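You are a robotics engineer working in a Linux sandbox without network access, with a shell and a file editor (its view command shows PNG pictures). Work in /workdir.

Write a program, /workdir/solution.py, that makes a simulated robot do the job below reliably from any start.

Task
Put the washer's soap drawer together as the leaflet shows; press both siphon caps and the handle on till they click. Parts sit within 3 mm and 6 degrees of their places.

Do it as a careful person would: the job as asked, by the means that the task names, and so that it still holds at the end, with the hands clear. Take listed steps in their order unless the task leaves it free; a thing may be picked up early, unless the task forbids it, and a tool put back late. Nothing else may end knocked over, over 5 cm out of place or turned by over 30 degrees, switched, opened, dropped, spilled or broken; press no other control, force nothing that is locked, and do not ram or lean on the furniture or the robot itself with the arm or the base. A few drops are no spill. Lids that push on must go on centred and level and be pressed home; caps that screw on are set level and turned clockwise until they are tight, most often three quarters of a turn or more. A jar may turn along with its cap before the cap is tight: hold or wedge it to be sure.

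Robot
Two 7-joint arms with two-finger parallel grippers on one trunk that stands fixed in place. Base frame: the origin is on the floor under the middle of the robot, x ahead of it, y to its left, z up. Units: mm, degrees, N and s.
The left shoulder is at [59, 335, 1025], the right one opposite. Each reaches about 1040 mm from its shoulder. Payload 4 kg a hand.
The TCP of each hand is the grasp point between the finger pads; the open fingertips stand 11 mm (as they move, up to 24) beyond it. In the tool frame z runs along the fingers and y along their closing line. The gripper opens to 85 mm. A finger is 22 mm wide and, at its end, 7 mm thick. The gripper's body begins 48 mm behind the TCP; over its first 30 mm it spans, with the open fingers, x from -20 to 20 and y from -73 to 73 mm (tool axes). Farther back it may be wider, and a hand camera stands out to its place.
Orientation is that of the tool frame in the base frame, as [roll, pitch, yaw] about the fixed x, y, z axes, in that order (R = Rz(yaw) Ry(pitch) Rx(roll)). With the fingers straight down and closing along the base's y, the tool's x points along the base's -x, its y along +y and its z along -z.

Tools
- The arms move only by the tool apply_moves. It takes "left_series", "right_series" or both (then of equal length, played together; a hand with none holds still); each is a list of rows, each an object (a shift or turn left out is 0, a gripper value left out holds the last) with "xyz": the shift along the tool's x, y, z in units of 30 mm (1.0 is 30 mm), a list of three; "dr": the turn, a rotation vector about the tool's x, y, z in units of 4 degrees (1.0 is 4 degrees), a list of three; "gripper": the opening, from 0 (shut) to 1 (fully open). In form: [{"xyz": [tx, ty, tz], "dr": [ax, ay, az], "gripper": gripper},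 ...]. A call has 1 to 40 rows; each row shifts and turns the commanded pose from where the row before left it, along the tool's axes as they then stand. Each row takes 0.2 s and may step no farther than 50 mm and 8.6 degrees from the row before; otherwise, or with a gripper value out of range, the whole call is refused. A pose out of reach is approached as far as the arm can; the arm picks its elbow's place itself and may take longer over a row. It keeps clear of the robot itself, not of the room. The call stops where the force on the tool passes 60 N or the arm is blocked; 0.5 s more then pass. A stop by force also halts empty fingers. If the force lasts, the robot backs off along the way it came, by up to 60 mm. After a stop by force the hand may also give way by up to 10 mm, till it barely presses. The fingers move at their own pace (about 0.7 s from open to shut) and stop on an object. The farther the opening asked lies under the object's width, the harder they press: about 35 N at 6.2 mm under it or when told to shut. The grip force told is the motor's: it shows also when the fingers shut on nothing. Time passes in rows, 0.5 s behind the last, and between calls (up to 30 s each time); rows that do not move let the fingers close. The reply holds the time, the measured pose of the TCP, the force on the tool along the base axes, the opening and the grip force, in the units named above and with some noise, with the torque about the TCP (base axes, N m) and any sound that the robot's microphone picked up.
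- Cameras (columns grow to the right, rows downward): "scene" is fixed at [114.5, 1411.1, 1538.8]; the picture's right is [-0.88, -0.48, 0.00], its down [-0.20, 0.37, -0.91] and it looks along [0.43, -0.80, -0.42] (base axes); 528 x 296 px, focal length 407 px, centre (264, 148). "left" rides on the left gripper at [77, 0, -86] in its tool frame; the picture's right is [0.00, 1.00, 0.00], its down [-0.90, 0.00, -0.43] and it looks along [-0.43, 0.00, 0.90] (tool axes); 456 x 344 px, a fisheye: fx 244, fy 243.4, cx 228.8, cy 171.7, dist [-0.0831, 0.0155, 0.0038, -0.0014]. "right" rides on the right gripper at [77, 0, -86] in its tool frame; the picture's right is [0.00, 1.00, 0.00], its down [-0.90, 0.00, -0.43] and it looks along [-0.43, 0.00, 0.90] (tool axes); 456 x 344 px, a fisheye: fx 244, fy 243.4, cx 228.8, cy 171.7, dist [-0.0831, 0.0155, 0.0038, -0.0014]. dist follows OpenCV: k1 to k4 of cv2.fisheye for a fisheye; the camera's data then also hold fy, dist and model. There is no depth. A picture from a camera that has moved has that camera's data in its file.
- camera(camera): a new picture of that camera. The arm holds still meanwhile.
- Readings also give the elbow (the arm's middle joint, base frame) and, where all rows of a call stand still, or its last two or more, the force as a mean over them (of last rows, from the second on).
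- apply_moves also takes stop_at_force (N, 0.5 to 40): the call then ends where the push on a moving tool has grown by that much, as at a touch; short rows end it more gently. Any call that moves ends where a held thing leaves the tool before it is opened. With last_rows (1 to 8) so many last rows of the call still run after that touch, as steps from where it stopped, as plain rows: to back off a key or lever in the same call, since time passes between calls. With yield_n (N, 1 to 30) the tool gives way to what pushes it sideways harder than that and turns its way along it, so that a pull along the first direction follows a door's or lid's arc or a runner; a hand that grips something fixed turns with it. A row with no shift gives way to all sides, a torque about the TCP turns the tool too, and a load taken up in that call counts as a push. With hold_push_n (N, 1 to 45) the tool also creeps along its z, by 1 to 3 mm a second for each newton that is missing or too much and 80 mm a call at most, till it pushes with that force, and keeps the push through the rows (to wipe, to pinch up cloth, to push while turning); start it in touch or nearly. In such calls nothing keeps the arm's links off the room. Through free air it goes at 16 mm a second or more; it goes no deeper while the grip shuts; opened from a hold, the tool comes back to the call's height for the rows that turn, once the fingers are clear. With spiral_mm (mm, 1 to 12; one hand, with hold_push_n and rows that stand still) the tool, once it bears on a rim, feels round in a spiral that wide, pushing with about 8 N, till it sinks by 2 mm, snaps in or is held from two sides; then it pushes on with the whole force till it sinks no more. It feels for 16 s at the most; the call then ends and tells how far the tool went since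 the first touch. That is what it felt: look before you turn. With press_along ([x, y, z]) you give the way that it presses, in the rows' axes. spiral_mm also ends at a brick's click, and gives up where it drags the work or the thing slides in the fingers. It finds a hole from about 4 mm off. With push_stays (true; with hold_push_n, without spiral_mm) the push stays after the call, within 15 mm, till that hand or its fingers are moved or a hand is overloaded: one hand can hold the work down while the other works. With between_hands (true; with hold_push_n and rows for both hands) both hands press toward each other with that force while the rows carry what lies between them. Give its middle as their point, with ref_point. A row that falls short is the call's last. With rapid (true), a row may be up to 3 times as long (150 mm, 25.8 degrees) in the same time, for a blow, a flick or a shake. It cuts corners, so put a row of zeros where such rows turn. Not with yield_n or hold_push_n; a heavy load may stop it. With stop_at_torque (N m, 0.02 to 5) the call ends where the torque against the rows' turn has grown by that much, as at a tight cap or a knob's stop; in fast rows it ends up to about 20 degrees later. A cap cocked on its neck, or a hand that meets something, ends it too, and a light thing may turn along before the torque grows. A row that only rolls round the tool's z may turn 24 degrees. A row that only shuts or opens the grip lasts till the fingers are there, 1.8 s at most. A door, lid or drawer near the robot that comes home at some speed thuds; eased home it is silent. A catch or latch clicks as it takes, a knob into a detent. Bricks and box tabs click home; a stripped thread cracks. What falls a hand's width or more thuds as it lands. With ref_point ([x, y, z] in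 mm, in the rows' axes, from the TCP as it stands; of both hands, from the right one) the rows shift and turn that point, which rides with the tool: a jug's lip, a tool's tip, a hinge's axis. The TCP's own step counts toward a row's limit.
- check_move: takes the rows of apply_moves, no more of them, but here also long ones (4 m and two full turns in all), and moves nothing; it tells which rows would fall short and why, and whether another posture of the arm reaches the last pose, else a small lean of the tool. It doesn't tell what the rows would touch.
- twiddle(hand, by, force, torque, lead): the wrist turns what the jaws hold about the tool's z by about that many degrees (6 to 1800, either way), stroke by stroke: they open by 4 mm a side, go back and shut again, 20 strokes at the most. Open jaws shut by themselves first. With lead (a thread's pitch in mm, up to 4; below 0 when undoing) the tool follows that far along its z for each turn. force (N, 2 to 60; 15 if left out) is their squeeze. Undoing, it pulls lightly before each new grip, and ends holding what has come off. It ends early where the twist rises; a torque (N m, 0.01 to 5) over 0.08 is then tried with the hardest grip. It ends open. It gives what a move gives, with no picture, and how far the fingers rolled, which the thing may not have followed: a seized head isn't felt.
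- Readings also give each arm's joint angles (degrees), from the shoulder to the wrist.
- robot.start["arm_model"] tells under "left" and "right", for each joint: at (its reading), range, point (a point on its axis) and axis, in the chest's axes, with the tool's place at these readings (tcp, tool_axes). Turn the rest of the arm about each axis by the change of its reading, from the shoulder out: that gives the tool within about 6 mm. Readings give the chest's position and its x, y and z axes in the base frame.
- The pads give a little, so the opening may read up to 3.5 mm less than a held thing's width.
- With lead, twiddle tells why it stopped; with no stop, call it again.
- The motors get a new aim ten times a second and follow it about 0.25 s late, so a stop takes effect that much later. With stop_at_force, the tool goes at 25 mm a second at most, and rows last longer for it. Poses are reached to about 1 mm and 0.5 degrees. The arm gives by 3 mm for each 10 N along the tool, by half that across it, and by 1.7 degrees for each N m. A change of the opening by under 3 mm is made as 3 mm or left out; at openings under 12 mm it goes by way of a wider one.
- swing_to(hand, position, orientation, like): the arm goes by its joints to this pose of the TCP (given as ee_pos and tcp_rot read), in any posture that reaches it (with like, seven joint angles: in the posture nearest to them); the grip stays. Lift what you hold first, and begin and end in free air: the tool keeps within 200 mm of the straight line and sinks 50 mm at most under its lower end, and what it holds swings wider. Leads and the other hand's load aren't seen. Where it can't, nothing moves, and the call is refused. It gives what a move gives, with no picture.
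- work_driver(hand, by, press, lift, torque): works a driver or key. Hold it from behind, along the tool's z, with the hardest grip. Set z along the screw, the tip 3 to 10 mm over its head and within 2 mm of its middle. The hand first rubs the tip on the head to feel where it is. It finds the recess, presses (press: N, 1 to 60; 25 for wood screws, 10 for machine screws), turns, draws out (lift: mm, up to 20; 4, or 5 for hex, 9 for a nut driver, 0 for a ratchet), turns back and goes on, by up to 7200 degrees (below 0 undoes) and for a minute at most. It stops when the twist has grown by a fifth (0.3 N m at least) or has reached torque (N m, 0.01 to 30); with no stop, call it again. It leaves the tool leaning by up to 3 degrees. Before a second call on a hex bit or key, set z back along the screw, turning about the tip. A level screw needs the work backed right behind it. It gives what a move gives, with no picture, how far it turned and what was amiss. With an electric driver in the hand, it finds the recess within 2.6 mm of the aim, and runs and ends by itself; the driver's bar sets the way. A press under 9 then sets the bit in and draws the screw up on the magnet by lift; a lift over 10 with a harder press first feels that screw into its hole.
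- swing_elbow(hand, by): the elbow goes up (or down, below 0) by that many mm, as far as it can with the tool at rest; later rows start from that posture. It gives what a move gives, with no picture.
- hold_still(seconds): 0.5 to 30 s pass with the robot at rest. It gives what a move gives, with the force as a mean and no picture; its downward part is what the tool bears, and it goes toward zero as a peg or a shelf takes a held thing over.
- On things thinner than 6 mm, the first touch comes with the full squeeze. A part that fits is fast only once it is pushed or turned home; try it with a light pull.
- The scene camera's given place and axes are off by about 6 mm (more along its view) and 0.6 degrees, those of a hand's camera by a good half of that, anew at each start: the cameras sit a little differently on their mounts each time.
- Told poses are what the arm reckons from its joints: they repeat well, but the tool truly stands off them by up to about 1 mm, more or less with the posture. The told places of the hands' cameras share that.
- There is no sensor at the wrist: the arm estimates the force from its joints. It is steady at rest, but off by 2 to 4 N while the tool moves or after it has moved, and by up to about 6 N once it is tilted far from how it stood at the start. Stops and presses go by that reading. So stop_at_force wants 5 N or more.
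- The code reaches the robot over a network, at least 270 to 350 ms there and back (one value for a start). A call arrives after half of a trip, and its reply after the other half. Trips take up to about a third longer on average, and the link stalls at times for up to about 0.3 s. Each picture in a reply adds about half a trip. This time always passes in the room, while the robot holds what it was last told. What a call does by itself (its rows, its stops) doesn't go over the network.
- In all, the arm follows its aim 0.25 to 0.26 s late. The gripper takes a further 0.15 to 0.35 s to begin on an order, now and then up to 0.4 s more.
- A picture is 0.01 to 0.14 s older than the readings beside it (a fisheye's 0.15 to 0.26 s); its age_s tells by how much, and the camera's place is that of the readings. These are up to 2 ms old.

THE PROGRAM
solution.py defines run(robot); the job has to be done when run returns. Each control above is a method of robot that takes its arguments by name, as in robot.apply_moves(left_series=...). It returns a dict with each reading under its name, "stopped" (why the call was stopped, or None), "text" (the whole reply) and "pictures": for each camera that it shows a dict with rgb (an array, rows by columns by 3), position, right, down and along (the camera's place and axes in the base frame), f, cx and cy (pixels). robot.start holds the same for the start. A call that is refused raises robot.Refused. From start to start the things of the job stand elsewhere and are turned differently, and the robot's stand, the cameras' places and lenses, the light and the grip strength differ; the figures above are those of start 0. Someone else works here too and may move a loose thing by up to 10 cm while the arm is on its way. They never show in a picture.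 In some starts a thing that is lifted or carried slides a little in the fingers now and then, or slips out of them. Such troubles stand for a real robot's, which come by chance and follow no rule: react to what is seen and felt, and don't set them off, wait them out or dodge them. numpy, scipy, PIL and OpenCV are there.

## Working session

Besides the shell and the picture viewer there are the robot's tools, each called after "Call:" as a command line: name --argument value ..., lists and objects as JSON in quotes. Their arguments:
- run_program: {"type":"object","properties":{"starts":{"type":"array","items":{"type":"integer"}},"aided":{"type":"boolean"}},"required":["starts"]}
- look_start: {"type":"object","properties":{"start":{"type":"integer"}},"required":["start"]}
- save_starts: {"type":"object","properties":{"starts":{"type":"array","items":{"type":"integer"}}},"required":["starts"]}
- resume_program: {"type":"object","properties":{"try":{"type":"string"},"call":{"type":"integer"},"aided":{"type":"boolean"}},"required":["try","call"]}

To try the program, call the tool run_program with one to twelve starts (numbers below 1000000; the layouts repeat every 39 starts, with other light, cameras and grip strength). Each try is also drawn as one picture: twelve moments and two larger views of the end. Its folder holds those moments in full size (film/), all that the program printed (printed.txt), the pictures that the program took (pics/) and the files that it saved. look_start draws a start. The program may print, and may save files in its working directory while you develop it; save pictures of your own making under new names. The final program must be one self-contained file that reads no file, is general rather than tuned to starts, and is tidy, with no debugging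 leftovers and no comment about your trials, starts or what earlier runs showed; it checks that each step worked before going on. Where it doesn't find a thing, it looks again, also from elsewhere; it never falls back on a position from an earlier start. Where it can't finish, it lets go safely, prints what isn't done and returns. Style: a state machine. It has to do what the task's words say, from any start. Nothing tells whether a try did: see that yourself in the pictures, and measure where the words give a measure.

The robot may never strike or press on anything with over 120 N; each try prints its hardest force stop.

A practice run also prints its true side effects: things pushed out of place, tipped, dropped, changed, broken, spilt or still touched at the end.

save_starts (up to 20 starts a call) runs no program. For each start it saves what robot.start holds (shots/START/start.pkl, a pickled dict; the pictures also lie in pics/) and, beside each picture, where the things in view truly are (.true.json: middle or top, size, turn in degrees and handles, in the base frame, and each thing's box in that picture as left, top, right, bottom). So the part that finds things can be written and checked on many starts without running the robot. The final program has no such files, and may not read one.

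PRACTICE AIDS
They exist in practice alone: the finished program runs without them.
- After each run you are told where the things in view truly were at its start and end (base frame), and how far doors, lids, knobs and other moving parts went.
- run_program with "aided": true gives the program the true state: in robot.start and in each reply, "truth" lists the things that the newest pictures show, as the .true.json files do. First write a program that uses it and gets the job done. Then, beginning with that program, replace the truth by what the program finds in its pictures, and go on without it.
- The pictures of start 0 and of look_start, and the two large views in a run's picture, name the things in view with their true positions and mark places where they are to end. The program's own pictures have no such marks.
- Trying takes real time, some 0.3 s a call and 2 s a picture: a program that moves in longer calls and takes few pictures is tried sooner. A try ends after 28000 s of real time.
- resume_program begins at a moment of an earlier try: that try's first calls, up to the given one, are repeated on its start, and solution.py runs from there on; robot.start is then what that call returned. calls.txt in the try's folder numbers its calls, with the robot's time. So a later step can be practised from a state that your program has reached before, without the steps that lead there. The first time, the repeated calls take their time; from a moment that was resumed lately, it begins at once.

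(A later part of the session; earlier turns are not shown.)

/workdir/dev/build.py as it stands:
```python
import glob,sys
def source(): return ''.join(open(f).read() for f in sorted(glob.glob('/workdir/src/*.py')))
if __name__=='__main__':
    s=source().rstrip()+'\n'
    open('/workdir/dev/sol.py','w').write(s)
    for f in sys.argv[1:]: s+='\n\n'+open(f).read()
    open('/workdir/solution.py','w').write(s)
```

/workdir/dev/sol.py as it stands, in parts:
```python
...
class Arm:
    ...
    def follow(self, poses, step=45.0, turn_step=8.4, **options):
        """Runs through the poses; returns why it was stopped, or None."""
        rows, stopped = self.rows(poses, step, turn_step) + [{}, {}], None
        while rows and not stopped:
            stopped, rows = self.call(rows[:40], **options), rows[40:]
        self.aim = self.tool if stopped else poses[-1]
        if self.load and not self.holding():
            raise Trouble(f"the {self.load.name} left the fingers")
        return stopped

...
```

```bash
cd /workdir; cat src/20_shapes*; cd dev; cat offline.py; ls; ls ../runs | tail -15
```

```text
# ------------------------------------------------------------------ shapes

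def spread(low, high, spacing):
    count = max(1, int(round((high - low) / spacing)))
    return low + (np.arange(count) + 0.5) * (high - low) / count, (high - low) / count


def circle(radius, spacing):
    turns, _ = spread(0, 2 * np.pi, min(spacing / radius, 0.5))
    return np.column_stack([np.cos(turns), np.sin(turns), 0 * turns])


class Shape:
    """Boxes (x0, x1, y0, y1, z0, z1), whose edges may be rounded, rods along z (x, y, z0, z1, radius)
    and the mouths of holes (middle, outward normal, radius)."""

    def __init__(self, boxes=(), rods=(), holes=(), spacing=3.0, rounding=0.0):
        self.boxes = np.sort(np.array(boxes, float).reshape(-1, 3, 2), axis=2)
        self.rods, self.holes, self.spacing, self.rounding = list(rods), list(holes), spacing, rounding
        spans = list(self.boxes) + [[(x - r, x + r), (y - r, y + r), (a, b)] for x, y, a, b, r in rods]
        self.low, self.high = np.min(spans, axis=(0, 2)), np.max(spans, axis=(0, 2))
        self.middle, self.size = (self.low + self.high) / 2, np.linalg.norm(self.high - self.low)
        self.round = not len(self.boxes)

    def distance(self, points):
        """Signed distance of points from the surface."""
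        best = np.full(len(points), np.inf)
        overs = [np.maximum(box[:, 0] - points, points - box[:, 1]) for box in self.boxes]
        overs += [np.column_stack([np.hypot(points[:, 0] - x, points[:, 1] - y) - r,
                                   np.maximum(a - points[:, 2], points[:, 2] - b)])
                  for x, y, a, b, r in self.rods]
        for over in overs:
            best = np.minimum(best, np.linalg.norm(np.maximum(over, 0), axis=1) + np.minimum(over.max(1), 0))
        return best

    def entry(self, eye, rays, grown=0.0):
        """How far each ray from the eye runs before it enters the shape."""
        def slabs(low, high, reciprocal):
            first, second = (low - grown - eye) * reciprocal, (high + grown - eye) * reciprocal
            return np.minimum(first, second), np.maximum(first, second)

        result = np.full(len(rays), np.inf)
        reciprocal = 1 / np.where(np.abs(rays) < 1e-9, 1e-9, rays)
        near, far = slabs(self.low, self.high, reciprocal)
        close = np.flatnonzero((near.max(1) < far.min(1)) & (far.min(1) > 0))
        rays, reciprocal, best = rays[close], reciprocal[close], result[close]
        spans = []
        for box in self.boxes:
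            near, far = slabs(box[:, 0] + 0.45 * self.rounding, box[:, 1] - 0.45 * self.rounding, reciprocal)
            spans.append((near.max(1), far.min(1)))
        for x, y, a, b, r in self.rods:
            near, far = slabs(np.full(3, a), np.full(3, b), reciprocal)
            start, square = eye[:2] - (x, y), (rays[:, :2] ** 2).sum(1) + 1e-12
            mid = -(rays[:, :2] @ start) / square
            half = np.sqrt(np.maximum(mid ** 2 - (start @ start - (r + grown) ** 2) / square, 0))
            spans.append((np.maximum(near[:, 2], mid - half), np.minimum(far[:, 2], mid + half)))
        for near, far in spans:
            best = np.where((near < far) & (near > 0), np.minimum(best, near), best)
        result[close] = best
        return result

    @cached_property
    def skin(self):
        """Points on the surface, and their normals scaled by the area each stands for."""
        points, normals = [], []
        for box, axis, side in itertools.product(self.boxes, range(3), (0, 1)):
            lines = [([box[k, side]], 1.0) if k == axis else spread(*box[k], self.spacing) for k in range(3)]
            points.append(np.array(list(itertools.product(*[line for line, _ in lines]))))
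            area = np.prod([step for _, step in lines])
            normals.append(np.tile(np.eye(3)[axis] * (2 * side - 1) * area, (len(points[-1]), 1)))
        for x, y, a, b, r in self.rods:
            heights, step = spread(a, b, self.spacing)
            ring = circle(r, self.spacing)
            points += [ring * r + (x, y, z) for z in heights]
            normals += [ring * 2 * np.pi * r / len(ring) * step] * len(heights)
            radii, step = spread(0, r, self.spacing)
            for radius, (z, sign) in itertools.product(radii, ((a, -1), (b, 1))):
                ring = circle(radius, self.spacing)
                points.append(ring * radius + (x, y, z))
                normals.append(np.tile(Z * sign * 2 * np.pi * radius / len(ring) * step, (len(ring), 1)))
        points, normals = np.vstack(points), np.vstack(normals)
        keep = self.distance(points + 0.1 * unit(normals)) > 0.05
        return points[keep], normals[keep]

    @cached_property
    def creases(self):
        """Points on the outer edges, with the normals of the faces that meet there and the edge's radius."""
        found = []
        for box, axis, i, j in itertools.product(self.boxes, range(3), (0, 1), (0, 1)):
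            a, b = (axis + 1) % 3, (axis + 2) % 3
            line, _ = spread(*box[axis] + (self.rounding, -self.rounding), self.spacing * 0.7)
            points = np.zeros((len(line), 3))
            points[:, axis], points[:, a], points[:, b] = line, box[a, i], box[b, j]
            found.append(np.broadcast_arrays(points, np.eye(3)[a] * (2 * i - 1), np.eye(3)[b] * (2 * j - 1), self.rounding))
        for x, y, a, b, r in self.rods:
            ring = circle(r, self.spacing * 0.5)
            found += [np.broadcast_arrays(ring * r + (x, y, z), ring, Z * sign, 0) for z, sign in ((a, -1), (b, 1))]
        points, first, second, radii = (np.vstack(column) for column in zip(*found))
        keep = np.all([self.distance(points + 0.2 * side) > 0.05
                       for side in (first + second, first - second, second - first)], axis=0)
        found = [(points[keep], first[keep], second[keep], radii[keep])]
        for middle, normal, r in self.holes:
            ring = circle(r, self.spacing * 0.5) @ frame_of(middle, normal, (1, 2, 3))[:3, :3].T
            found.append(np.broadcast_arrays(ring * r + middle, -ring, np.asarray(normal, float), 0))
        return [np.vstack(column) for column in zip(*found)]

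    @cached_property
    def hull(self):
        """Points that stand for the shape when it is kept clear of other things."""
        return np.vstack([self.skin[0], self.creases[0]])

    def edges(self, eye):
        """Edge points that face the eye, their directions, and which lie on the outline."""
        points, first, second, radii = self.creases
        facing = [((eye - points) * normal).sum(1) > 0 for normal in (first, second)]
        keep, outline, ways = facing[0] | facing[1], facing[0] ^ facing[1], np.cross(first, second)
        grazed = unit(np.cross(ways, eye - points)) * np.where(facing[0], 1, -1)[:, None]
        points = points + radii * (np.where(outline[:, None], grazed, unit(first + second)) - first - second)
        found = [(points[keep], ways[keep], outline[keep])]
        for x, y, a, b, r in self.rods:
            toward = np.r_[eye[:2] - (x, y), 0]
            share = min(r / (np.linalg.norm(toward) + 1e-9), 1.0)
            heights, _ = spread(a, b, self.spacing * 0.5)
            for sign in (-1, 1):
                normal = unit(toward) * share + np.cross(Z, unit(toward)) * sign * np.sqrt(1 - share ** 2)
                line = normal * r + (x, y, 0) + heights[:, None] * Z
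                line = line[self.distance(line + 0.2 * normal) > 0.05]
                found.append((line, np.tile(Z, (len(line), 1)), np.ones(len(line), bool)))
        return [np.concatenate(column) for column in zip(*found)]


class Lines:
    """Straight edges (x0, x1, y0, y1, z0, z1) that hide nothing."""

    def __init__(self, spans):
        ends = np.array(spans, float).reshape(-1, 1, 3, 2)
        self.points = (ends[..., 0] + (ends[..., 1] - ends[..., 0]) * np.linspace(0.15, 0.85, 12)[:, None]).reshape(-1, 3)
        self.ways = unit(ends[:, 0, :, 1] - ends[:, 0, :, 0]).repeat(12, axis=0)

    def entry(self, eye, rays, grown=0.0):
        return np.full(len(rays), np.inf)

    def edges(self, eye):
        return self.points, self.ways, np.ones(len(self.points), bool)


class Body:
    """A shape at a place in the base frame."""

    def __init__(self, shape, place, colour=None):
        self.shape, self.pose, self.colour = shape, place, colour

    @property
    def middle(self):
        return carry(self.pose, self.shape.middle)

    def entry(self, eye, rays, grown=0.0):
        return self.shape.entry(carry(inverse(self.pose), eye), rays @ self.pose[:3, :3], grown)


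def clearance(points, bodies, enough=12.0):
    """The least distance from the points to the bodies, told up to 'enough'."""
    least = enough
    for body in bodies:
        local = carry(inverse(body.pose), points)
        local = local[((local > body.shape.low - least) & (local < body.shape.high + least)).all(1)]
        if len(local):
            least = min(least, body.shape.distance(local).min())
    return least


def mirrored(boxes, axis):
    boxes = np.array(boxes, float).reshape(-1, 3, 2)
    twins = boxes.copy()
    twins[:, axis] *= -1
    return [box.ravel() for box in np.vstack([boxes, twins])]


def cheeks(x, y, length, inner, outer, height, along=0):
    """Two blocks with a gap between them that runs along x (0) or y (1)."""
    spans = [[(-length / 2, length / 2), (side * inner, side * outer)] for side in (-1, 1)]
    return [(*np.add(span[along], x), *np.add(span[1 - along], y), *height) for span in spans]


# ------------------------------------------------------------------ the drawings of the kit
# The board's frame lies in the middle of its top, with the leaflet toward +x and the drawer's
# front toward +y.  The frames of the parts lie in the middle of their feet.

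NEAR_SLOTS, FAR_SLOTS, ROW = (20, -50), (40, -85), 34
POSTS = ((-ROW, 50), (-ROW, -15))
FLOOR, RIM, POST_TOP = 4.0, 56.0, 30.0
CAP_LENGTH, CAP_RADIUS = 38.0, 11.0
HOLE_HEIGHT, PEG_LENGTH = 45.0, 7.0
PLATE_RACKS = ((-15, -290), (85, -210), (-15, -210), (85, -290))

BOARD = Shape([(-140, 140, -340, 340, -10, 0)], spacing=6)
TABLE = Shape([(-155, 360, -385, 385, -40, -10)], spacing=20)
SURROUNDS = Shape(mirrored([(-155, 900, 530, 900, -40, 170), (260, 900, 370, 530, -40, 140)], 1), spacing=100)
RACKS = Shape(
    [box for x, y in PLATE_RACKS for box in cheeks(x, y, 40, 2.5, 8.5, (0, 12))]
    + [box for y in (-35, 65) for box in cheeks(-100, y, 30, 2.5, 8.5, (0, 12), along=1)]
    + [box for x in (-15, 115) for box in cheeks(x, 304, 24, 4.5, 10.5, (0, 14))]
    + [box for y in (-90, 50) for box in cheeks(55, y, 40, 71, 79, (0, 12), along=1)]
    + cheeks(60, 210, 94, 4, 12, (0, 10)) + [(*span, 206, 214, 0, 10) for span in ((13, 21), (29, 91), (99, 107))]
    + [(15, 95, -151, -143, 0, 12)])
SHEET = Shape([(0, 4, -210, 210, 0, 305)], spacing=8)
LEAFLET = Shape([(-3, 6, -213, 213, -3, 308)] + [(x, x + 56, -213, 213, 0.58 * x, 0.58 * x + 40) for x in (0, 56, 112)], spacing=8)
LEAFLET_STANDS = shift(163, 0, -10) @ turn(Y, 30)
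SHELL = Shape(
    mirrored([(66, 70, -120, 120, 0, RIM)], 0) + mirrored([(-70, 70, 116, 120, 0, RIM)], 1)
    + [(-70, 70, -120, 120, 0, FLOOR), (-35, 35, 120, 124.5, 0, 54), (-45, 45, 124.5, 128, 0, 54),
       (-51, 51, 120, 128, 0, 4)]
    + [box for y in NEAR_SLOTS for box in cheeks(-63, y, 6, 2.5, 5.5, (FLOOR, 48))]
    + [box for y in FAR_SLOTS for box in cheeks(63, y, 6, 2.5, 5.5, (FLOOR, 48))]
    + [box for y in (-113, 113) for box in cheeks(0, y, 6, 2.5, 5.5, (FLOOR, 48), along=1)],
    rods=[(x, y, FLOOR, POST_TOP, 4.2) for x, y in POSTS])
SHELL_STANDS = shift(55, -20)
CAP = Shape(rods=[(0, 0, 0, CAP_LENGTH - 2, CAP_RADIUS), (0, 0, CAP_LENGTH - 2, CAP_LENGTH, CAP_RADIUS - 1.8)])
LONG_DIVIDER = Shape(
    [(-115.5, 115.5, -2, 2, 0, 52), (-33, 3, -2, 2, 52, 70)]
    + [box for x in NEAR_SLOTS for box in cheeks(x, 5, 6, 2.5, 5.5, (2, 45), along=1)]
    + [box for x in FAR_SLOTS for box in cheeks(x, -5, 6, 2.5, 5.5, (2, 45), along=1)])
TAB = (-12.5, 12.5, -2, 2, 48, 68)
PLATE = Shape([(-31.3, 31.3, -2, 2, 0, 48), TAB], spacing=2.5)
SIEVE = Shape([(-31.3, 31.3, -2, 2, 0, 7), TAB, (-31.3, 31.3, -2, 2, 41, 48)] + mirrored([(23.5, 31.3, -2, 2, 7, 41)], 0),
              spacing=2.5)
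COVER = Shape([(-47, 47, -35, 35, 6, 9), (-29.5, -3, -5.5, 5.5, 9, 26)] + mirrored([(42.5, 45.5, -30.5, 30.5, 0, 6)], 0)
              + mirrored([(-45.5, 45.5, 27.5, 30.5, 0, 6)], 1), holes=[((22, 0, 9), Z, 16), ((22, 0, 6), -Z, 16)])
PANEL = Shape(
    [(-80, 80, -4, 4, 0, 80)] + mirrored([(45.5, 51, -12, -4, 4, 52), (38, 51, -12, -8.5, 4, 52)], 0),
    holes=[((x, 4, HOLE_HEIGHT), Y, 3.5) for x in (-35, 35)])
HANDLE = Shape([(-50, 50, -8, 8, 21, 35)], spacing=2.5, rounding=2.7,
               rods=[rod for x in (-35, 35) for rod in ((x, 0, PEG_LENGTH, 21, 7), (x, 0, 0, PEG_LENGTH, 2.8))])


# ------------------------------------------------------------------ the hand, in its tool frame

FULL_OPENING = 85.0
EYE = pose((77, 0, -86), np.column_stack([Y, heading(180, -25.5), heading(180, 64.5)]))
JAWS = Shape([(-11, 11, -30, 30, 0, 20)], spacing=7)
OPEN_PADS = Lines(mirrored([(-11.1, 8.4, 42.7, 42.7, 10.2, 10.2), (-11.1, -11.1, 42.7, 42.7, -25, 10.2),
                            (8.4, 8.4, 42.8, 51.3, 10.2, 10.2), (8.4, 8.4, 45.9, 45.9, -25, 10.2)], 1))


def fingertip(opening):
    """How far the fingertips stand beyond the TCP."""
    return np.sqrt(57.0 ** 2 - (opening / 2 - 6.5) ** 2) - 33.0


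@lru_cache(maxsize=None)
def hand_shape(opening):
    half, tip = opening / 2, fingertip(opening)
    knuckle, crank = np.array([half + 25, tip - 50]), np.array([56 + opening / 7, -64 - opening * 0.28])
    boxes = [(-11, 11, half, half + 7.5, tip - 37.5, tip), (-8, 8, half, half + 13, tip - 38, tip - 5),
             (-14, 14, half + 2, half + 17, tip - 50, tip - 37), (-14, 14, half + 2, half + 26, tip - 55, tip - 42)]
    for share in np.linspace(0, 1, 6):
        y, z = knuckle + (crank - knuckle) * share
        boxes.append((-14, 14, y - 7, y + 7, z - 7, z + 7))
        y, z = (half + 10) * (1 - share) + 13 * share, (tip - 55) * (1 - share) - 80 * share
        boxes.append((-19, 19, y - 7, y + 7, z - 7, z + 7))
    return Shape(mirrored(boxes, 1) + [(-20, 20, -28, 28, -70, -48), (-20, 20, -44, 44, -100, -62),
                                       (-59, -30, -16, 16, -122, -79), (62, 99, -17, 17, -115, -79),
                                       (35, 65, -17, 17, -126, -100), (35, 84, -47, 47, -168, -141)],
                 rods=[(0, 0, -320, -98, 42)], spacing=6)


import build,pickle,glob,json,time,sys,os
exec(build.source())
def truth(s):
    T={}
    for c in ['scene','left','right']:
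        for t in json.load(open(f'/workdir/shots/{s}/pics/000_{c}.true.json'))['things']: T[(t['name'],tuple(t['centre']))]=t
    return list(T.values())
class Fake:
    def __init__(s,start): s.start=start
def load(d):
    recs=pickle.load(open(d+'/views.pkl','rb'))
    b=Bench(Fake(recs[0]['readings'])); V=[]
    for r in recs:
        b.readings.update(r['readings']); arm=b.arms[r['arm']=='right']
        V.append(b.view({'pictures':{r['arm']:r['pic']}},arm))
    return b,V
def draw(views,bodies,out,cols=3,s=1.4,imgs=None,others=()):
    ims=[]
    for i,v in enumerate(views):
        a=cv2.resize((v.rgb if imgs is None else imgs[i]).astype(np.uint8),None,fx=s,fy=s,interpolation=cv2.INTER_CUBIC)
        for b in bodies:
            p,_=v.edges(b,list(bodies)+list(others))
            for u in v.project(carry(b.pose,p)): cv2.circle(a,tuple(int(x*16) for x in (u+.5)*s-.5),8,(255,0,255),-1,shift=4)
        ims.append(a)
    while len(ims)%cols: ims.append(ims[0]*0)
    cv2.imwrite(out,np.vstack([np.hstack(ims[i:i+cols]) for i in range(0,len(ims),cols)])[:,:,::-1])
DIRS={int(d.split('start')[1]):d for d in sorted(glob.glob('/workdir/runs/00[67]_*')) if len(pickle.load(open(d+'/views.pkl','rb')))>5}
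np.set_printoptions(suppress=True,linewidth=200)
def ready(s):
    k=pickle.load(open('/workdir/dev/kit.pkl','rb'))[s]; b,V=load(DIRS[s])
    b.shell.pose,b.leaflet.pose=k['shell'],k['leaflet']; b.lay_out(b.shell.pose@inverse(SHELL_STANDS))
    for a,m,w in zip(b.arms,k['mounts'],k['white']): a.mount,a.white=m,w
    for v,d in zip(V,k['drift']): v.drift=d
    for p in b.parts:
        if p.rack is not None: p.pose=b.board.pose@p.rack
    return b,V[2:]
def replay(name,i):
    """bench as it stood at view i of a traced run, and all views up to then"""
    d=glob.glob(f'/workdir/runs/*{name}')[0]; recs=pickle.load(open(d+'/views.pkl','rb'))
    b=Bench(Fake(recs[0]['readings'])); V=[]
    for r in recs[:i+1]:
        b.readings.update(r['readings']); arm=b.arms[r['arm']=='right']
        V.append(b.view({'pictures':{r['arm']:r['pic']}},arm))
    k=recs[i]['snap']; b.lay_out(k['board']); b.shell.pose,b.leaflet.pose=k['shell'],k['leaflet']
    for p,(q,f) in zip(b.parts,k['parts']): p.pose,p.fitted=q,f
    for a,m,w,l in zip(b.arms,k['mounts'],k['white'],k['loads']):
        a.mount,a.white,a.aim=m,w,a.tool
        if l: a.load,a.hold=b.parts[l[0]],l[1]
    return b,V
def crop(v,c,half=60,n=400,bodies=(),others=()):
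    f=frame_of(c,c-v.eye,-Z+0.01*X); g=np.linspace(-half,half,n)
    P=carry(f,np.stack(np.meshgrid(g,g,[0.]),-1)[:,:,0])
    im=np.ascontiguousarray(sample(v.rgb,v.project(P),cv2.INTER_CUBIC).clip(0,255).astype(np.uint8))
    e=carry(inverse(f),v.eye)
    for b in bodies:
        p,_=v.edges(b,list(bodies)+list(others)); q=carry(inverse(f)@b.pose,p); q=e+(q-e)*(-e[2]/(q[:,2:]-e[2]))
        for u in (q[:,:2]+half)/(2*half)*(n-1): cv2.circle(im,tuple(int(x*16) for x in u),14,(255,0,255),-1,cv2.LINE_AA,shift=4)
    return im
def sheet(ims,cols=4,out='/workdir/tmp/a.png'):
    ims=list(ims)
    while len(ims)%cols: ims.append(ims[0]*0)
    cv2.imwrite(out,np.vstack([np.hstack(ims[i:i+cols]) for i in range(0,len(ims),cols)])[:,:,::-1])
import io,re
def thaw(run,call,state):
    """job as it stood at a state of a traced run"""
    d=glob.glob(f'/workdir/runs/*{run}')[0]
    S=[s for s in pickle.load(open(d+'/states.pkl','rb')) if s[0]==call and s[1]==state][-1]
    N=int(re.findall(rf'== {state} .*views=(\d+) call={call}\n',open(d+'/log.txt').read())[-1])
    recs=pickle.load(open(d+'/views.pkl','rb')); job=Job(Fake(recs[N-1]['readings'])); b=job.bench
    objs=[job,b,*b.arms,b.board,b.table,b.racks,b.shell,b.leaflet,b.surrounds,*b.parts]
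    class U(pickle.Unpickler):
        def persistent_load(self,t): return objs[t[1]] if t[0]=='obj' else globals()[t[1]](*t[2]) if t[0]=='nt' else None
    for o,x in zip(objs,U(io.BytesIO(S[2])).load()): vars(o).update(x)
    for a in b.arms:
        b.readings[a.name+'_ee_pos']=a.aim[:3,3]; b.readings[a.name+'_tcp_rot']=Rotation.from_matrix(a.aim[:3,:3]).as_euler('xyz',degrees=True)
    return job
base.py
build.py
cal.pkl
cal4.pkl
dims.py
dl
drop.py
e.py
e1.py
e2.py
e3.py
ed.py
f1.py
fitlib.py
fk.py
kit.pkl
lg
mounts.pkl
offline.py
ortho.py
pv.pkl
resume.py
sheet.py
sl
sol.py
t1.py
t_board.py
t_cache.py
t_cal.py
t_col.py
t_cover.py
t_crop.py
t_d1.py
t_drop.py
t_find.py
t_handle.py
t_lay.py
t_merit.py
t_pads.py
t_pads2.py
t_pads3.py
t_pads4.py
t_pads5.py
t_pads6.py
t_pads7.py
t_plan.py
t_post.py
t_rand.py
t_route.py
t_s.py
t_sh.py
t_shell.py
t_shove.py
t_syn.py
t_why.py
trace.py
vis.py
x_collect.py
x_drag.py
x_drop.py
x_h1.py
x_h2.py
x_jit.py
x_miss.py
x_prof.py
x_stop.py
x_t.py
x_under.py
043_start60
043_start61
043_start62
044_start63
044_start64
044_start65
044_start66
044_start67
044_start78
044_start79
044_start80
044_start81
044_start82
044_start83
044_start84
```

```bash
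cd /workdir/dev; ./dl 044_start81 "long" 30; echo ------; ./dl 044_start80 "front" 40
```

```text
## DROP long divider 11 13 [55.5, -19.4, 125.4]
!! aim: the long divider was let fall
  spot long divider False [55.5, -19.4, 45]  [0.09] [5.1, 2.4, -28.8] [49]
  spot long divider False None  [0.07, 0, 0, 0.24, 0.23, 0.04]  [49, 50, 51, 52]
== search [long divider] t=775 views=53 call=311
  spot front panel True [50.3, 300.3, 40.3] [-0, -0, -1] [0.9] [-0.4, 0.1, 0.6] [53, 54, 55, 56]
  spot softener cover True [-89.6, 191.2, 13] [0.01, 0.03, -1] [0.87] [-1.2, 0.8, 0.2] [53, 54, 55, 56]
  spot short divider True [84.4, -209.6, 34.1] [-0, 0, -1] [0.81] [-0.7, 0.2, 0.3] [53, 54, 55, 56]
  spot short divider True [-14.9, -288.8, 33.8] [0, -0, -1] [0.91] [-0, 0.9, -0] [53, 54, 55, 56]
  spot gel flap True [84.6, -288.9, 33.8] [0, -0.01, -1] [0.94] [-0.5, 0.9, 0.1] [53, 54, 55, 56]
  spot sieve True [-14.9, -210, 34.1] [-0, 0, -1] [0.8] [-0.1, -0.3, 0.3] [53, 54, 55, 56]
  spot long divider False None  [0]  [53, 54, 55, 56]
  spot handle True [-99.1, 342.8, 8.5] [-0.04, -0.95, 0.31] [0.75] [0.2, -1.6, 1.7] [53, 54, 55, 56]
!! take_stock: the long divider is nowhere to be seen
== search [long divider] t=861 views=63 call=344
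  spot front panel True [50.8, 299.7, 40.4] [-0, 0, -1] [0.92] [0.1, -0.5, 0.6] [63, 64, 65, 66]
  spot softener cover True [-89, 191.1, 13] [0.02, 0.02, -1] [0.86] [-0.6, 0.7, 0.2] [63, 64, 65, 66]
  spot short divider True [85, -209.8, 34.3] [-0, -0.01, -1] [0.81] [-0.1, 0, 0.5] [63, 64, 65, 66]
  spot short divider True [-14.9, -289.7, 34] [-0, 0, -1] [0.89] [0, 0, 0.2] [63, 64, 65, 66]
  spot gel flap True [85.1, -289.4, 33.9] [0, 0, -1] [0.94] [0.1, 0.4, 0.1] [63, 64, 65, 66]
  spot sieve True [-15.3, -210.4, 34] [-0, -0, -1] [0.88] [-0.4, -0.6, 0.3] [63, 64, 65, 66]
  spot long divider False None  [0]  [63, 64, 65, 66]
  spot handle True [-98.8, 343.1, 8.6] [-0.06, -0.94, 0.33] [0.78] [0.4, -1.3, 1.8] [63, 64, 65, 66]
!! take_stock: the long divider is nowhere to be seen
== search [long divider] t=960 views=73 call=378
  spot front panel True [50.4, 299.9, 40] [0, -0, -1] [0.91] [-0.3, -0.3, 0.2] [73, 74, 75, 76]
  spot softener cover True [-89.4, 190.9, 12.9] [0.01, 0.02, -1] [0.84] [-1, 0.5, 0.2] [73, 74, 75, 76]
  spot short divider True [84.8, -209, 34] [-0, -0.01, -1] [0.84] [-0.4, 0.8, 0.2] [73, 74, 75, 76]
  spot short divider True [-15, -289.5, 34] [0, 0.01, -1] [0.92] [-0.1, 0.2, 0.2] [73, 74, 75, 76]
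  spot gel flap True [84.8, -289.3, 34.1] [0, -0, -1] [0.95] [-0.3, 0.5, 0.3] [73, 74, 75, 76]
------
## DROP front panel 10 11 [59, 111.7, 110.5]
!! aim: the front panel was let fall
  spot front panel False [59, 111.7, 92.4]  [0] [6.7, -49.5, 78.9] [140]
  spot front panel True [52.6, 162.4, 8.4] [-0, -0.98, 0.18] [0, 0, 0.71, 0.71, 0.84, 0.84, 0.84, 0.84] [0.3, 1.2, -5.1] [140, 141, 142, 143]
  spot front panel True [52.1, 162.6, 8.8] [0, -1, 0.08] [0.78] [-0.1, 1.3, -4.8] [144, 145]
== choose_grip [front panel] t=2039 views=146 call=780
  plan right pass w 80 tilts [30, 46] slack [13, 30] room [3.2, 8] to [-102, 195, 72]
  reach [0.75] [0, -0.2, -0.2, 0.4, 0.1, 0.3] [0, 1.6, -5.2]
== pass_on [front panel] t=2068 views=147 call=790
  gauge front panel 0.81 moved [-0.3, -1.3, -0.6, 2.2, 0.3, -0.5] to place [-153.3, 83.5, 71.3, -13.6, 60.4, 142.2] shell [0.2, -0.8, -0, -0, -0, 0.1] [3.2, 4.7, -4.9] [1
== aim [front panel] t=2102 views=149 call=803
  gauge front panel 0.57 moved [0.8, 1.2, 0.5, 0.6, 0, -0.2] to place [2.7, 2.1, 72.3, 0.6, 3.7, -0.1] shell [-0, 0, 0, -0, -0, -0] [-0, -7.8, 0.6] [149, 150]
== fit [front panel] t=2125 views=151 call=813
   call l 3  F [-1, 1, 0] open 8.0 20.7 [2.1, 1.9, 66.5, -0.1, 3.9, -0.1] 
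   call l 3  F [-1, 1, 1] open 8.0 20.9 [2.2, 1.7, 65, -0.1, 3.9, -0.1] 
   call l 29 s12 F [-0, 1, -1] open 8.0 20.3 [0.8, -0.5, 41.7, -0.1, 0, -0.2] 
   call l 17 s14 F [-0, 1, 3] open 8.0 20.7 [0.6, -0.6, 1.5, -0, 0, -0.1] 
== check [front panel] t=2159 views=151 call=821
  gauge front panel 0.85 moved [0.3, 0.5, 1, 0.9, -0, -0.1] to place [0.3, 0.4, 1.1, 1, -0.1, -0.1] shell [-0, 0, -0.1, -0, 0, -0] [0.2, -8.1, 0.3] [151, 152]
  spot handle True [100.6, 354.5, 4.4] [0.06, 0.95, -0.31] [0.76] [-0.4, 0.2, 0.9] [153, 154]
== choose_grip [handle] t=2179 views=155 call=831
  plan left final w 14 tilts [18, 1] slack [23, 4] room [8, 1] to [54, 109, 46]
  reach [0.76] [0, 0.1, -0.1, 0.3, 0.1, 0.3] [-0.4, 0.3, 0.8]
== aim [handle] t=2198 views=156 call=839
## DROP handle 26 45 [79.2, 216.2, 81.2]
!! aim: the handle was let fall
  spot handle False [79.2, 216.2, 18.6]  [0] [46.1, -35.1, 4] [156, 157]
  spot handle True [32.9, 251.8, 14.5] [0.13, -0.99, -0.04] [0, 0, 0.88, 0.88, 0.88, 0.4, 0.41, 0.41] [-0.2, 0.6, -0.1] [156, 157, 158, 159]
  spot handle True [32.8, 251.7, 14.7] [0.13, -0.99, -0.04] [0.87] [-0.3, 0.5, 0.1] [161, 162]
== choose_grip [handle] t=2267 views=163 call=866
  plan left final w 14 tilts [8, 1] slack [41, 22] room [8, 1] to [54, 109, 46]
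  reach [0.84] [0.1, -0, 0, -0, -0, 0.1] [-0.2, 0.5, 0.1]
== aim [handle] t=2288 views=164 call=875
  gauge handle 0.82 moved [0.6, 1, -0.2, 1.5, 0.1, -0.1] to place [-0, 0.4, 18.2, 2.1, 0.4, -0.2] shell [-0.3, -0.3, 0.2, 0, -0, -0] [0.3, 0.2, 0.3] [164, 165, 166, 167]
== fit [handle] t=2322 views=168 call=887
   call l 3  F [-0, 1, 1] open 14.1 20.5 [0.1, -0.1, 12.3, -0.9, -0, 0.1] 
   call l 7 s12 F [-2, 5, 2] open 14.1 21.3 [1.1, 0.3, 7.4, -0.5, 0.1, 0.1] 
   call l 3 {'hold_push_n': 10, 'spiral_mm': 4, 'press_along': [-0.0010944376460631415, 0.9993910926779112, 0.03487471981648329]} F [-2, 9, -1] open 14.1 20.5 [1.7, -0.2,
== back_out [handle] t=2349 views=168 call=890
   short left [5.6, 0.9] goal [683, 99, 819] [0.02, -0.03, -1] model [667, 8, 69, -25] q [20, 60, -0, 49, -2, 70, -20] elbow [405, 213, 1234]
```

```bash
cd /workdir; cat src/30_vision*
```

```text
# ------------------------------------------------------------------ pictures

def play(shifts, turns, axes=np.eye(3)):
    """How far a pose may be off, along and about three axes."""
    return block_diag(axes * shifts, axes * turns)


STEADY_VIEW, LOOSE_MOUNT = play(0.35, 0.08), play((3, 3, 6), 0.4)
FAR_OFF = 1e4
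Evidence = namedtuple("Evidence", "view likeness depth")


def best_of(results):
    """The best of some results that are given as (merit, what was found)."""
    return max(results, key=lambda result: result[0])


def sample(image, pixels, method=cv2.INTER_LINEAR):
    """Values of an image at a two-dimensional array of pixels."""
    pixels = pixels.astype(np.float32)
    return cv2.remap(image, pixels[..., 0], pixels[..., 1], method)


def in_sight(eye, points, bodies, grown=-0.1):
    """Which of the points have none of the bodies between them and the eye."""
    rays, reach = unit(points - eye), np.linalg.norm(points - eye, axis=1)
    seen = np.ones(len(points), bool)
    for body in bodies:
        seen[seen] = body.entry(eye, rays[seen], grown) > reach[seen] - 0.5
    return seen


class View:
    """A hand camera's picture, the place it was taken from, and the hands that hide part of it."""

    def __init__(self, picture, arm, tool, hands, steady=STEADY_VIEW):
        self.picture, self.rgb = picture, np.asarray(picture["rgb"], np.float32)
        self.focal = np.array([picture["f"], picture.get("fy", picture["f"])])
        self.centre = np.array([picture["cx"], picture["cy"]])
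        self.lens = np.r_[np.asarray(picture["dist"], float)[::-1], 1.0]
        self.arm, self.told, self.hands = arm, tool @ EYE, hands
        self.drift, self.steady, self.casts = np.zeros(6), steady, {}

    @property
    def pose(self):
        return self.told @ nudge(self.arm.mount + self.drift)

    @property
    def eye(self):
        return self.pose[:3, 3]

    def project(self, points):
        local = carry(inverse(self.pose), points)
        across = np.hypot(local[..., 0], local[..., 1]) + 1e-9
        theta = np.minimum(np.arctan2(across, local[..., 2]), 1.5)
        scale = theta * np.polyval(self.lens, theta ** 2) / across
        return self.centre + self.focal * local[..., :2] * scale[..., None]

    def rays(self, pixels):
        flat = (pixels - self.centre) / self.focal
        radius = np.linalg.norm(flat, axis=-1, keepdims=True) + 1e-9
        theta = radius
        for _ in range(8):
            theta = radius / np.polyval(self.lens, theta ** 2)
        return np.concatenate([flat / radius * np.sin(theta), np.cos(theta)], axis=-1) @ self.pose[:3, :3].T

    def framed(self, pixels, border=4):
        size = np.array(self.rgb.shape[1::-1])
        return (((pixels > border) & (pixels < size - 1 - border)).all(-1)
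                & (np.linalg.norm((pixels - self.centre) / self.focal, axis=-1) < 0.95))

    def sees(self, points, bodies):
        """Which of the points lie in the picture with nothing in front of them."""
        seen = self.framed(self.project(points))
        seen[seen] = in_sight(self.eye, points[seen], self.hands, 1.5)
        seen[seen] = in_sight(self.eye, points[seen], bodies)
        return seen

    @cached_property
    def grid(self):
        """Every second pixel of every second row."""
        rows, columns = self.rgb.shape[:2]
        return np.stack(np.meshgrid(np.arange(0.5, columns, 2), np.arange(0.5, rows, 2)), axis=-1)

    def depth(self, bodies, grown):
        """For each pixel, how far off the nearest of these bodies is."""
        nearest = np.full(self.grid.shape[:2], FAR_OFF, np.float32)
        for body in bodies:
            key = body.shape, body.pose.tobytes(), grown
            if key not in self.casts:
                self.casts[key] = body.entry(self.eye, self.rays(self.grid).reshape(-1, 3), grown).astype(np.float32)
            nearest = np.minimum(nearest, self.casts[key].reshape(nearest.shape))
        return nearest.repeat(2, 0).repeat(2, 1)

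    def covered(self, bodies, grown):
        return self.depth(bodies, grown) < FAR_OFF

    @property
    def blind(self):
        return self.covered(self.hands, 1.0) | ~self.framed(self.grid, 0).repeat(2, 0).repeat(2, 1)

    def likeness(self, colour):
        """For each pixel, from -1 to 1, whether it has this colour."""
        rgb = cv2.GaussianBlur(self.rgb, (0, 0), 0.6) / self.arm.white
        light = rgb.mean(2)
        red, green, blue = np.moveaxis(rgb / (3 * light[..., None] + 0.06), 2, 0)
        greenish, reddish = green - (red + blue) / 2, red - blue
        margins = {
            "wood": ((reddish - 0.1) / 0.04, (light - 0.2) / 0.05),
            "blue": ((-reddish - 0.13) / 0.08,),
            "green": ((greenish - 0.1) / 0.03, (green - red - 0.04) / 0.03),
            "orange": ((red - green + 0.16 * light - 0.21) / 0.02, (reddish - 0.18) / 0.04, (light - 0.17) / 0.04),
            "black": ((np.clip(light, 0.25, 0.45) - light) / 0.07, (0.1 - greenish) / 0.03, (reddish + 0.2) / 0.04),
            "grey": ((0.1 - np.abs(reddish)) / 0.04, (0.02 - greenish) / 0.012, (light - 0.16) / 0.05),
        }[colour]
        return np.clip(np.min(margins, axis=0), -1, 1).astype(np.float32)

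    def evidence(self, colour, table, known):
        """The likeness over the table, left open at blurred borders and where a known body could pass for that colour."""
        result = cv2.morphologyEx(self.likeness(colour), cv2.MORPH_CLOSE, np.ones((3, 3)), iterations=2)
        result = np.maximum(result, np.minimum(cv2.dilate(result, np.ones((3, 3))), 0))
        alike = self.covered([body for body in known if body.colour in (colour, "any")], 2.0)
        on_table = self.covered([table], -7.0 if colour in ("grey", "black") else 14.0)
        result[self.blind | (result > 0) & (alike | ~on_table)] = 0
        return Evidence(self, result, self.depth(known, 0.5))

    def edges(self, body, bodies):
        """The edge points of a body that this picture can show, and their normals in it."""
        points, ways, outline = body.shape.edges(carry(inverse(body.pose), self.eye))
        world = carry(body.pose, points)
        seen = self.sees(world, bodies) & (np.linalg.norm(world - self.eye, axis=1) < 520)
        pixels = self.project(world)
        along = self.project(carry(body.pose, points + 0.5 * ways)) - pixels
        if (seen & outline).any():
            seen &= outline | (cKDTree(pixels[seen & outline]).query(pixels)[0] > 3.5)
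        seen &= np.linalg.norm(along, axis=1) > 0.1
        return points[seen], unit(along[seen])[:, ::-1] * (-1, 1)

    def nearest_edges(self, pixels, normals, reach):
        """Along each normal: how far off the likeliest edge lies, and how strong it is."""
        steps = np.arange(-reach - 1, reach + 1.01, 0.25)
        line = pixels[:, None] + normals[:, None] * steps[:, None]
        beside = (normals[:, ::-1] * (-1, 1))[:, None]
        profile = sum(sample(self.rgb, line + side * beside, cv2.INTER_CUBIC) for side in (-1, 0, 1)) / 3
        slope = np.linalg.norm(profile[:, 4:] - profile[:, :-4], axis=2) / np.sqrt(3)
        before, middle, after, steps = slope[:, :-2], slope[:, 1:-1], slope[:, 2:], steps[3:-3]
        merit = np.where((middle >= before) & (middle > after), middle * np.exp(-(steps / reach) ** 2), 0)
        best = np.arange(len(pixels)), merit.argmax(1)
        curve = np.minimum(before[best] - 2 * middle[best] + after[best], -1e-6)
        distance = steps[best[1]] + np.clip(0.125 * (before[best] - after[best]) / curve, -0.25, 0.25)
        return distance, np.where(merit[best] > 0, middle[best], 0)


def view_of_pads(views):
    """The mean of one camera's pictures, in which only its open fingers stay sharp, in the tool's frame."""
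    picture = dict(views[0].picture, rgb=np.mean([view.rgb for view in views], axis=0))
    return View(picture, views[0].arm, np.eye(4), [], STEADY_VIEW / 20)


def silhouette(view, colour):
    """A view in which the only edges are the borders of one colour."""
    twin = copy.copy(view)
    twin.rgb = np.repeat(cv2.GaussianBlur(view.likeness(colour), (0, 0), 1.0)[..., None] * 60, 3, axis=2)
    return twin


def fit_edges(views, free, fixed, others=(), reaches=(4, 3, 2, 1.5, 1.5), mounts=False):
    """Moves the free bodies ({body: its play}) and the cameras until the edges of the free and
    the fixed bodies lie on those in the pictures."""
    arms = list({view.arm.name: view.arm for view in views}.values()) if mounts else []
    owners = list(free) + list(views) + arms
    column = {owner: slice(6 * i, 6 * i + 6) for i, owner in enumerate(owners)}
    plays = block_diag(*free.values(), *[view.steady for view in views], *[LOOSE_MOUNT] * len(arms))
    stiffness = np.linalg.inv(plays @ plays.T)
    state = np.concatenate([np.zeros(6)] * len(free) + [view.drift for view in views] + [arm.mount for arm in arms])
    starts = {body: (pose(body.middle), pose(-body.middle) @ body.pose) for body in free}
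    bodies = list(free) + list(fixed)

    def leverage(frame, points, gradient):
        return np.hstack([gradient @ frame[:3, :3],
                          np.radians(np.cross(points - frame[:3, 3], gradient) @ frame[:3, :3])])

    for round_, reach in enumerate(reaches):
        if round_ % 2 == 0:
            edges = [(view, body, *view.edges(body, bodies + list(others))) for view in views for body in bodies]
        matches = []
        for view, body, points, normals in edges:
            if len(points):
                pixels = view.project(carry(body.pose, points))
                distance, strength = view.nearest_edges(pixels, normals, reach)
                matches.append((view, body, points, normals, pixels + normals * distance[:, None],
                                np.clip((strength - 3) / 15, 0, 1)))
        for _ in range(3):
            normal, pull = stiffness.copy(), -stiffness @ state
            for view, body, points, normals, targets, trust in matches:
                world = carry(body.pose, points)
                pixels = view.project(world[None] + np.vstack([np.zeros(3), np.eye(3) * 0.1])[:, None])
                miss = ((targets - pixels[0]) * normals).sum(1)
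                gradient = ((pixels[1:] - pixels[0]) * normals).sum(2).T / 0.1
                rows = np.zeros((len(points), len(state)))
                rows[:, column[view]] = -leverage(view.pose, world, gradient)
                if mounts:
                    rows[:, column[view.arm]] = rows[:, column[view]]
                if body in free:
                    rows[:, column[body]] = leverage(pose(body.middle), world, gradient)
                weight = 2 * trust / (1 + (miss / max(0.4, reach / 3)) ** 2) ** 2
                normal += rows.T @ (rows * weight[:, None])
                pull += rows.T @ (weight * miss)
            state = state + np.linalg.solve(normal, pull)
            for body, (pivot, start) in starts.items():
                body.pose = pivot @ nudge(state[column[body]]) @ start
            for view in views:
                view.drift = state[column[view]]
            for arm in arms:
                arm.mount = state[column[arm]]
    for body, (pivot, start) in starts.items():
        if body.shape.round:
            body.pose = body.pose @ turn(Z, -offset(pivot @ start, body.pose)[5])


def support(views, body, others):
    """The share of a body's edges that the pictures bear out, and how many were in sight."""
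    hits = []
    for view in views:
        points, normals = view.edges(body, [body] + list(others))
        if len(points):
            distance, strength = view.nearest_edges(view.project(carry(body.pose, points)), normals, 2)
            hits.extend((np.abs(distance) < 0.8) & (strength > 4))
    return (np.mean(hits) if hits else 0.0), len(hits)


def vote(seen, points):
    """The likeness that a picture shows at a two-dimensional array of points; 0 where something known hides them."""
    pixels, distance = seen.view.project(points), np.linalg.norm(seen.view.eye - points, axis=-1)
    return sample(seen.likeness, pixels) * (distance < sample(seen.depth, pixels, cv2.INTER_NEAREST) + 3)


def coverage(evidence, shape, poses):
    """For each pose of a shape: how much of it is seen in its colour, and how much in another (1 is all of it)."""
    points, normals = shape.skin
    every = max(1, len(points) // 300)
    picks = np.random.default_rng(0).permutation(len(points))[::every]
    world = points[picks] @ poses[:, :3, :3].transpose(0, 2, 1) + poses[:, None, :3, 3]
    normals = normals[picks] @ poses[:, :3, :3].transpose(0, 2, 1)
    right, wrong, usual = 0.0, 0.0, 0.0
    for seen in evidence:
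        toward = seen.view.eye - world
        area = np.maximum((toward * normals).sum(2), 0) / np.linalg.norm(toward, axis=2) ** 3
        votes = area * vote(seen, world)
        right, wrong = right + np.maximum(votes, 0).sum(1), wrong - np.minimum(votes, 0).sum(1)
        usual = usual + area.sum(1).mean()
    return right / usual, wrong / usual


def climb(merit, start, spreads, middle, rounds=6, count=80, settle=lambda poses: poses):
    """Random search for the pose of most merit near a start, by shifts along the base's axes and turns about 'middle'."""
    random, best = np.random.default_rng(1), start
    for round_ in range(rounds):
        steps = random.normal(size=(count, 6)) * np.asarray(spreads, float) * 0.7 ** round_
        steps[0] = 0
        pivot = pose(carry(best, middle))
        poses = settle(pivot @ nudge(steps) @ inverse(pivot) @ best)
        best = poses[merit(poses).argmax()]
    return best


def find_mount(view, pads):
    """Sets where a camera sits on its hand, by its picture of the finger pads."""
    tries = []
    for guess in itertools.product((-4, 0, 4), (-5, 0, 5), (-12, -6, 0, 6, 12)):
        view.arm.mount = np.r_[guess, 0.0, 0.0, 0.0]
        fit_edges([view], {}, [pads], reaches=(6, 4, 2), mounts=True)
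        tries.append((support([view], pads, [])[0], view.arm.mount))
    view.arm.mount = best_of(tries)[1]


def overhead(view, image, frame, xs, ys):
    """An image as it falls on the plane z = 0 of a frame; its rows run along x."""
    grid = np.stack(np.meshgrid(xs, ys, [0.0], indexing="ij"), axis=-1)[:, :, 0]
    return sample(image, view.project(carry(frame, grid)))


def find_board(views):
    """The board's rough pose: wood of its size, with the pale shell at its place on it."""
    cell = 8.0
    xs, ys = np.arange(0, 1100, cell), np.arange(-900, 900, cell)
    maps = [np.where(view.blind, 0, view.likeness("wood")).astype(np.float32) for view in views]
    across, along = np.meshgrid(np.arange(-36, 37) * cell, np.arange(-54, 55) * cell, indexing="ij")
    best = (-1.0, None)
    for height in np.arange(650, 851, 10.0):
        plan = sum(overhead(view, wood, shift(z=height), xs, ys) for view, wood in zip(views, maps))
        for yaw in range(-24, 25, 3):
            x, y, _ = np.moveaxis(carry(turn(Z, -yaw), np.stack([across, along, 0 * along], -1)), -1, 0)
            beyond = np.maximum(np.abs(x) - BOARD.high[0], np.abs(y) - BOARD.high[1])
            pattern = np.where(beyond < -30, 0.2, np.where(beyond < 0, 1.0, np.where(beyond < 30, -1.0, 0.0)))
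            pattern[(np.abs(x - SHELL_STANDS[0, 3]) < 60) & (np.abs(y - SHELL_STANDS[1, 3]) < 110)] = -0.5
            match = cv2.matchTemplate(plan, pattern.astype(np.float32), cv2.TM_CCORR) / np.abs(pattern).sum()
            row, column = np.unravel_index(match.argmax(), match.shape)
            if match.max() > best[0]:
                best = match.max(), shift(xs[row + 36], ys[column + 54], height) @ turn(Z, yaw)
    return best[1] if best[0] > 0.3 else None
```

```bash
cd /workdir/runs; for d in 0[23]*_start* 04[0-3]_start*; do f=$d/printed.txt; [ -f $f ] || continue; n=$(grep -c "left the fingers" $f); if [ $n -gt 0 ]; then echo "$d: $(grep 'left the fingers' $f | sed 's/ left the fingers//' | tr '\n' ';') | $(grep -E 'put together|Not done' $f | cut -c1-60)"; fi; done; ls -d 0[23]*_start* 04[0-3]_start* | wc -l; for r in 039 042 043; do echo $r; cat ${r}_start*/printed.txt | grep -v "^The drawer" | sed 's/[0-9.]\+/N/g' | sort | uniq -c | sort -rn | head -20; done
```

```text
022_start0: aim: the siphon cap;aim: the siphon cap;aim: the siphon cap; | Not done: handle
022_start1: set_down: the siphon cap;aim: the short divider; | Not done: handle
022_start12: set_down: the siphon cap; | Not done: handle
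022_start13: take: the short divider;set_down: the handle; | The drawer is put together.
022_start17: set_down: the siphon cap;set_down: the siphon cap;aim: the softener cover; | The drawer is put together.
022_start25: aim: the gel flap; | Not done: gel flap, softener cover, front panel, handle
022_start28: take: the long divider; | Not done: handle
022_start3: set_down: the siphon cap; | The drawer is put together.
036_start1: set_down: the siphon cap; | Not done: siphon cap, siphon cap, long divider, short divide
036_start14: take: the gel flap; | The drawer is put together.
036_start16: fit: the sieve; | The drawer is put together.
036_start18: aim: the siphon cap;aim: the siphon cap;take: the gel flap; | The drawer is put together.
036_start6: aim: the handle; | The drawer is put together.
038_start9: aim: the handle;aim: the handle; | The drawer is put together.
039_start1: set_down: the handle; | The drawer is put together.
039_start23: aim: the front panel; | The drawer is put together.
039_start3: take: the short divider; | The drawer is put together.
039_start9: take: the long divider; | The drawer is put together.
042_start47: take: the short divider;aim: the handle; | Not done: long divider
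042_start49: aim: the gel flap;pass_on: the gel flap; | Not done: long divider
043_start48: set_down: the siphon cap; | The drawer is put together.
043_start58: aim: the gel flap; | Not done: gel flap, softener cover, front panel, handle
043_start59: set_down: the siphon cap; | Not done: siphon cap, long divider, short divider, short div
043_start60: take: the front panel; | The drawer is put together.
79
039
     15 set_down: it found no way there; nothing moved
      2 reach: there is no clear way for the right hand
      1 take: the short divider left the fingers
      1 take: the long divider left the fingers
      1 set_down: the handle left the fingers
      1 reach: the siphon cap is not where it was
      1 check: the short divider is not seen in its place
      1 check: the gel flap is not seen in its place
      1 aim: the front panel left the fingers
      1 Not done: siphon cap, long divider, short divider, short divider, sieve, gel flap, softener cover, front panel, handle
042
     70 take_stock: the long divider is nowhere to be seen
     10 take_stock: the sieve is nowhere to be seen
      7 Not done: long divider
      5 check: the short divider is not seen in its place
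      2 take: the fingers met something on the way to the siphon cap
      2 reach: the short divider is not where it was
      2 check: the siphon cap is not seen in its place
      2 back_out: the gel flap does not go in
      1 take: the short divider left the fingers
      1 reach: the siphon cap is not where it was
      1 reach: the handle is not where it was
      1 pass_on: the gel flap left the fingers
      1 choose_grip: there is no way to take the sieve
      1 check: the handle is not seen in its place
      1 back_out: the sieve does not go in
      1 back_out: the short divider does not go in
      1 aim: the handle left the fingers
      1 aim: the gel flap left the fingers
      1 Not done: sieve, gel flap, softener cover, front panel, handle
043
      9 choose_grip: there is no way to take the gel flap
      8 take_stock: the siphon cap is nowhere to be seen
      2 set_down: the siphon cap left the fingers
      1 take: the front panel left the fingers
      1 find: the left hand did not get to its place (stopped in row N (left hand): the force on the tool passed its limit at N N (the readings are from after the stop); the commanded pose is now the measured one)
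      1 back_out: the sieve does not go in
      1 back_out: the gel flap does not go in
      1 aim: the gel flap left the fingers
      1 Not done: siphon cap, long divider, short divider, short divider, sieve, gel flap, softener cover, front panel, handle
      1 Not done: gel flap, softener cover, front panel, handle
```

```bash
cd /workdir/runs; ls 044_start81 044_start81/film | head -40; grep -n "DROP long" -B8 044_start81/log.txt | cut -c1-220; cat 044_start81/printed.txt | head -30
```

```text
044_start81:
calls.txt
film
film.png
log.txt
pics
printed.txt
solution.py
states.pkl
views.pkl

044_start81/film:
00_0s.png
01_53s.png
02_134s.png
03_223s.png
04_341s.png
05_486s.png
06_606s.png
07_830s.png
08_1169s.png
09_1442s.png
10_1691s.png
11_1962s.png
182-== reach [long divider] t=704 cpu=190 views=48 call=278
183-  reach [0.9] [0.1, 0.4, 0.3, 0.8, 0.1, -0.2] [0.2, 0.4, 0.7]
184-== take [long divider] t=714 cpu=191 views=49 call=282
185-   call r 7 {'stop_at_force': 10} F [0.0, -0.0, 1.0] open 14.4 0.1  
186-   call r 3  F [0.0, 0.0, 1.0] open 4.2 18.2  
187-   call r 7 {'stop_at_force': 11} F [1.0, 0.0, -0.0] open 4.2 18.6  
188-== aim [long divider] t=725 cpu=191 views=49 call=287
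189-   call r 3  F [1.0, 0.0, 0.0] open 0.0 17.6  
190:## DROP long divider 11 13 [55.5, -19.4, 125.4]
set_down: the siphon cap was let fall
aim: the long divider was let fall
take_stock: the long divider is nowhere to be seen
take_stock: the long divider is nowhere to be seen
take_stock: the long divider is nowhere to be seen
take_stock: the long divider is nowhere to be seen
take_stock: the long divider is nowhere to be seen
FATAL long divider
fit: the right hand did not get to its place (out of reach)
aim: the short divider was let fall
back_out: the short divider does not go in
back_out: the short divider does not go in
back_out: the short divider does not go in
back_out: the short divider does not go in
back_out: the short divider does not go in
FATAL short divider
aim: the short divider was let fall
back_out: the short divider does not go in
back_out: the short divider does not go in
back_out: the short divider does not go in
back_out: the short divider does not go in
back_out: the short divider does not go in
FATAL short divider
Not done: sieve, gel flap, softener cover, front panel, handle
```

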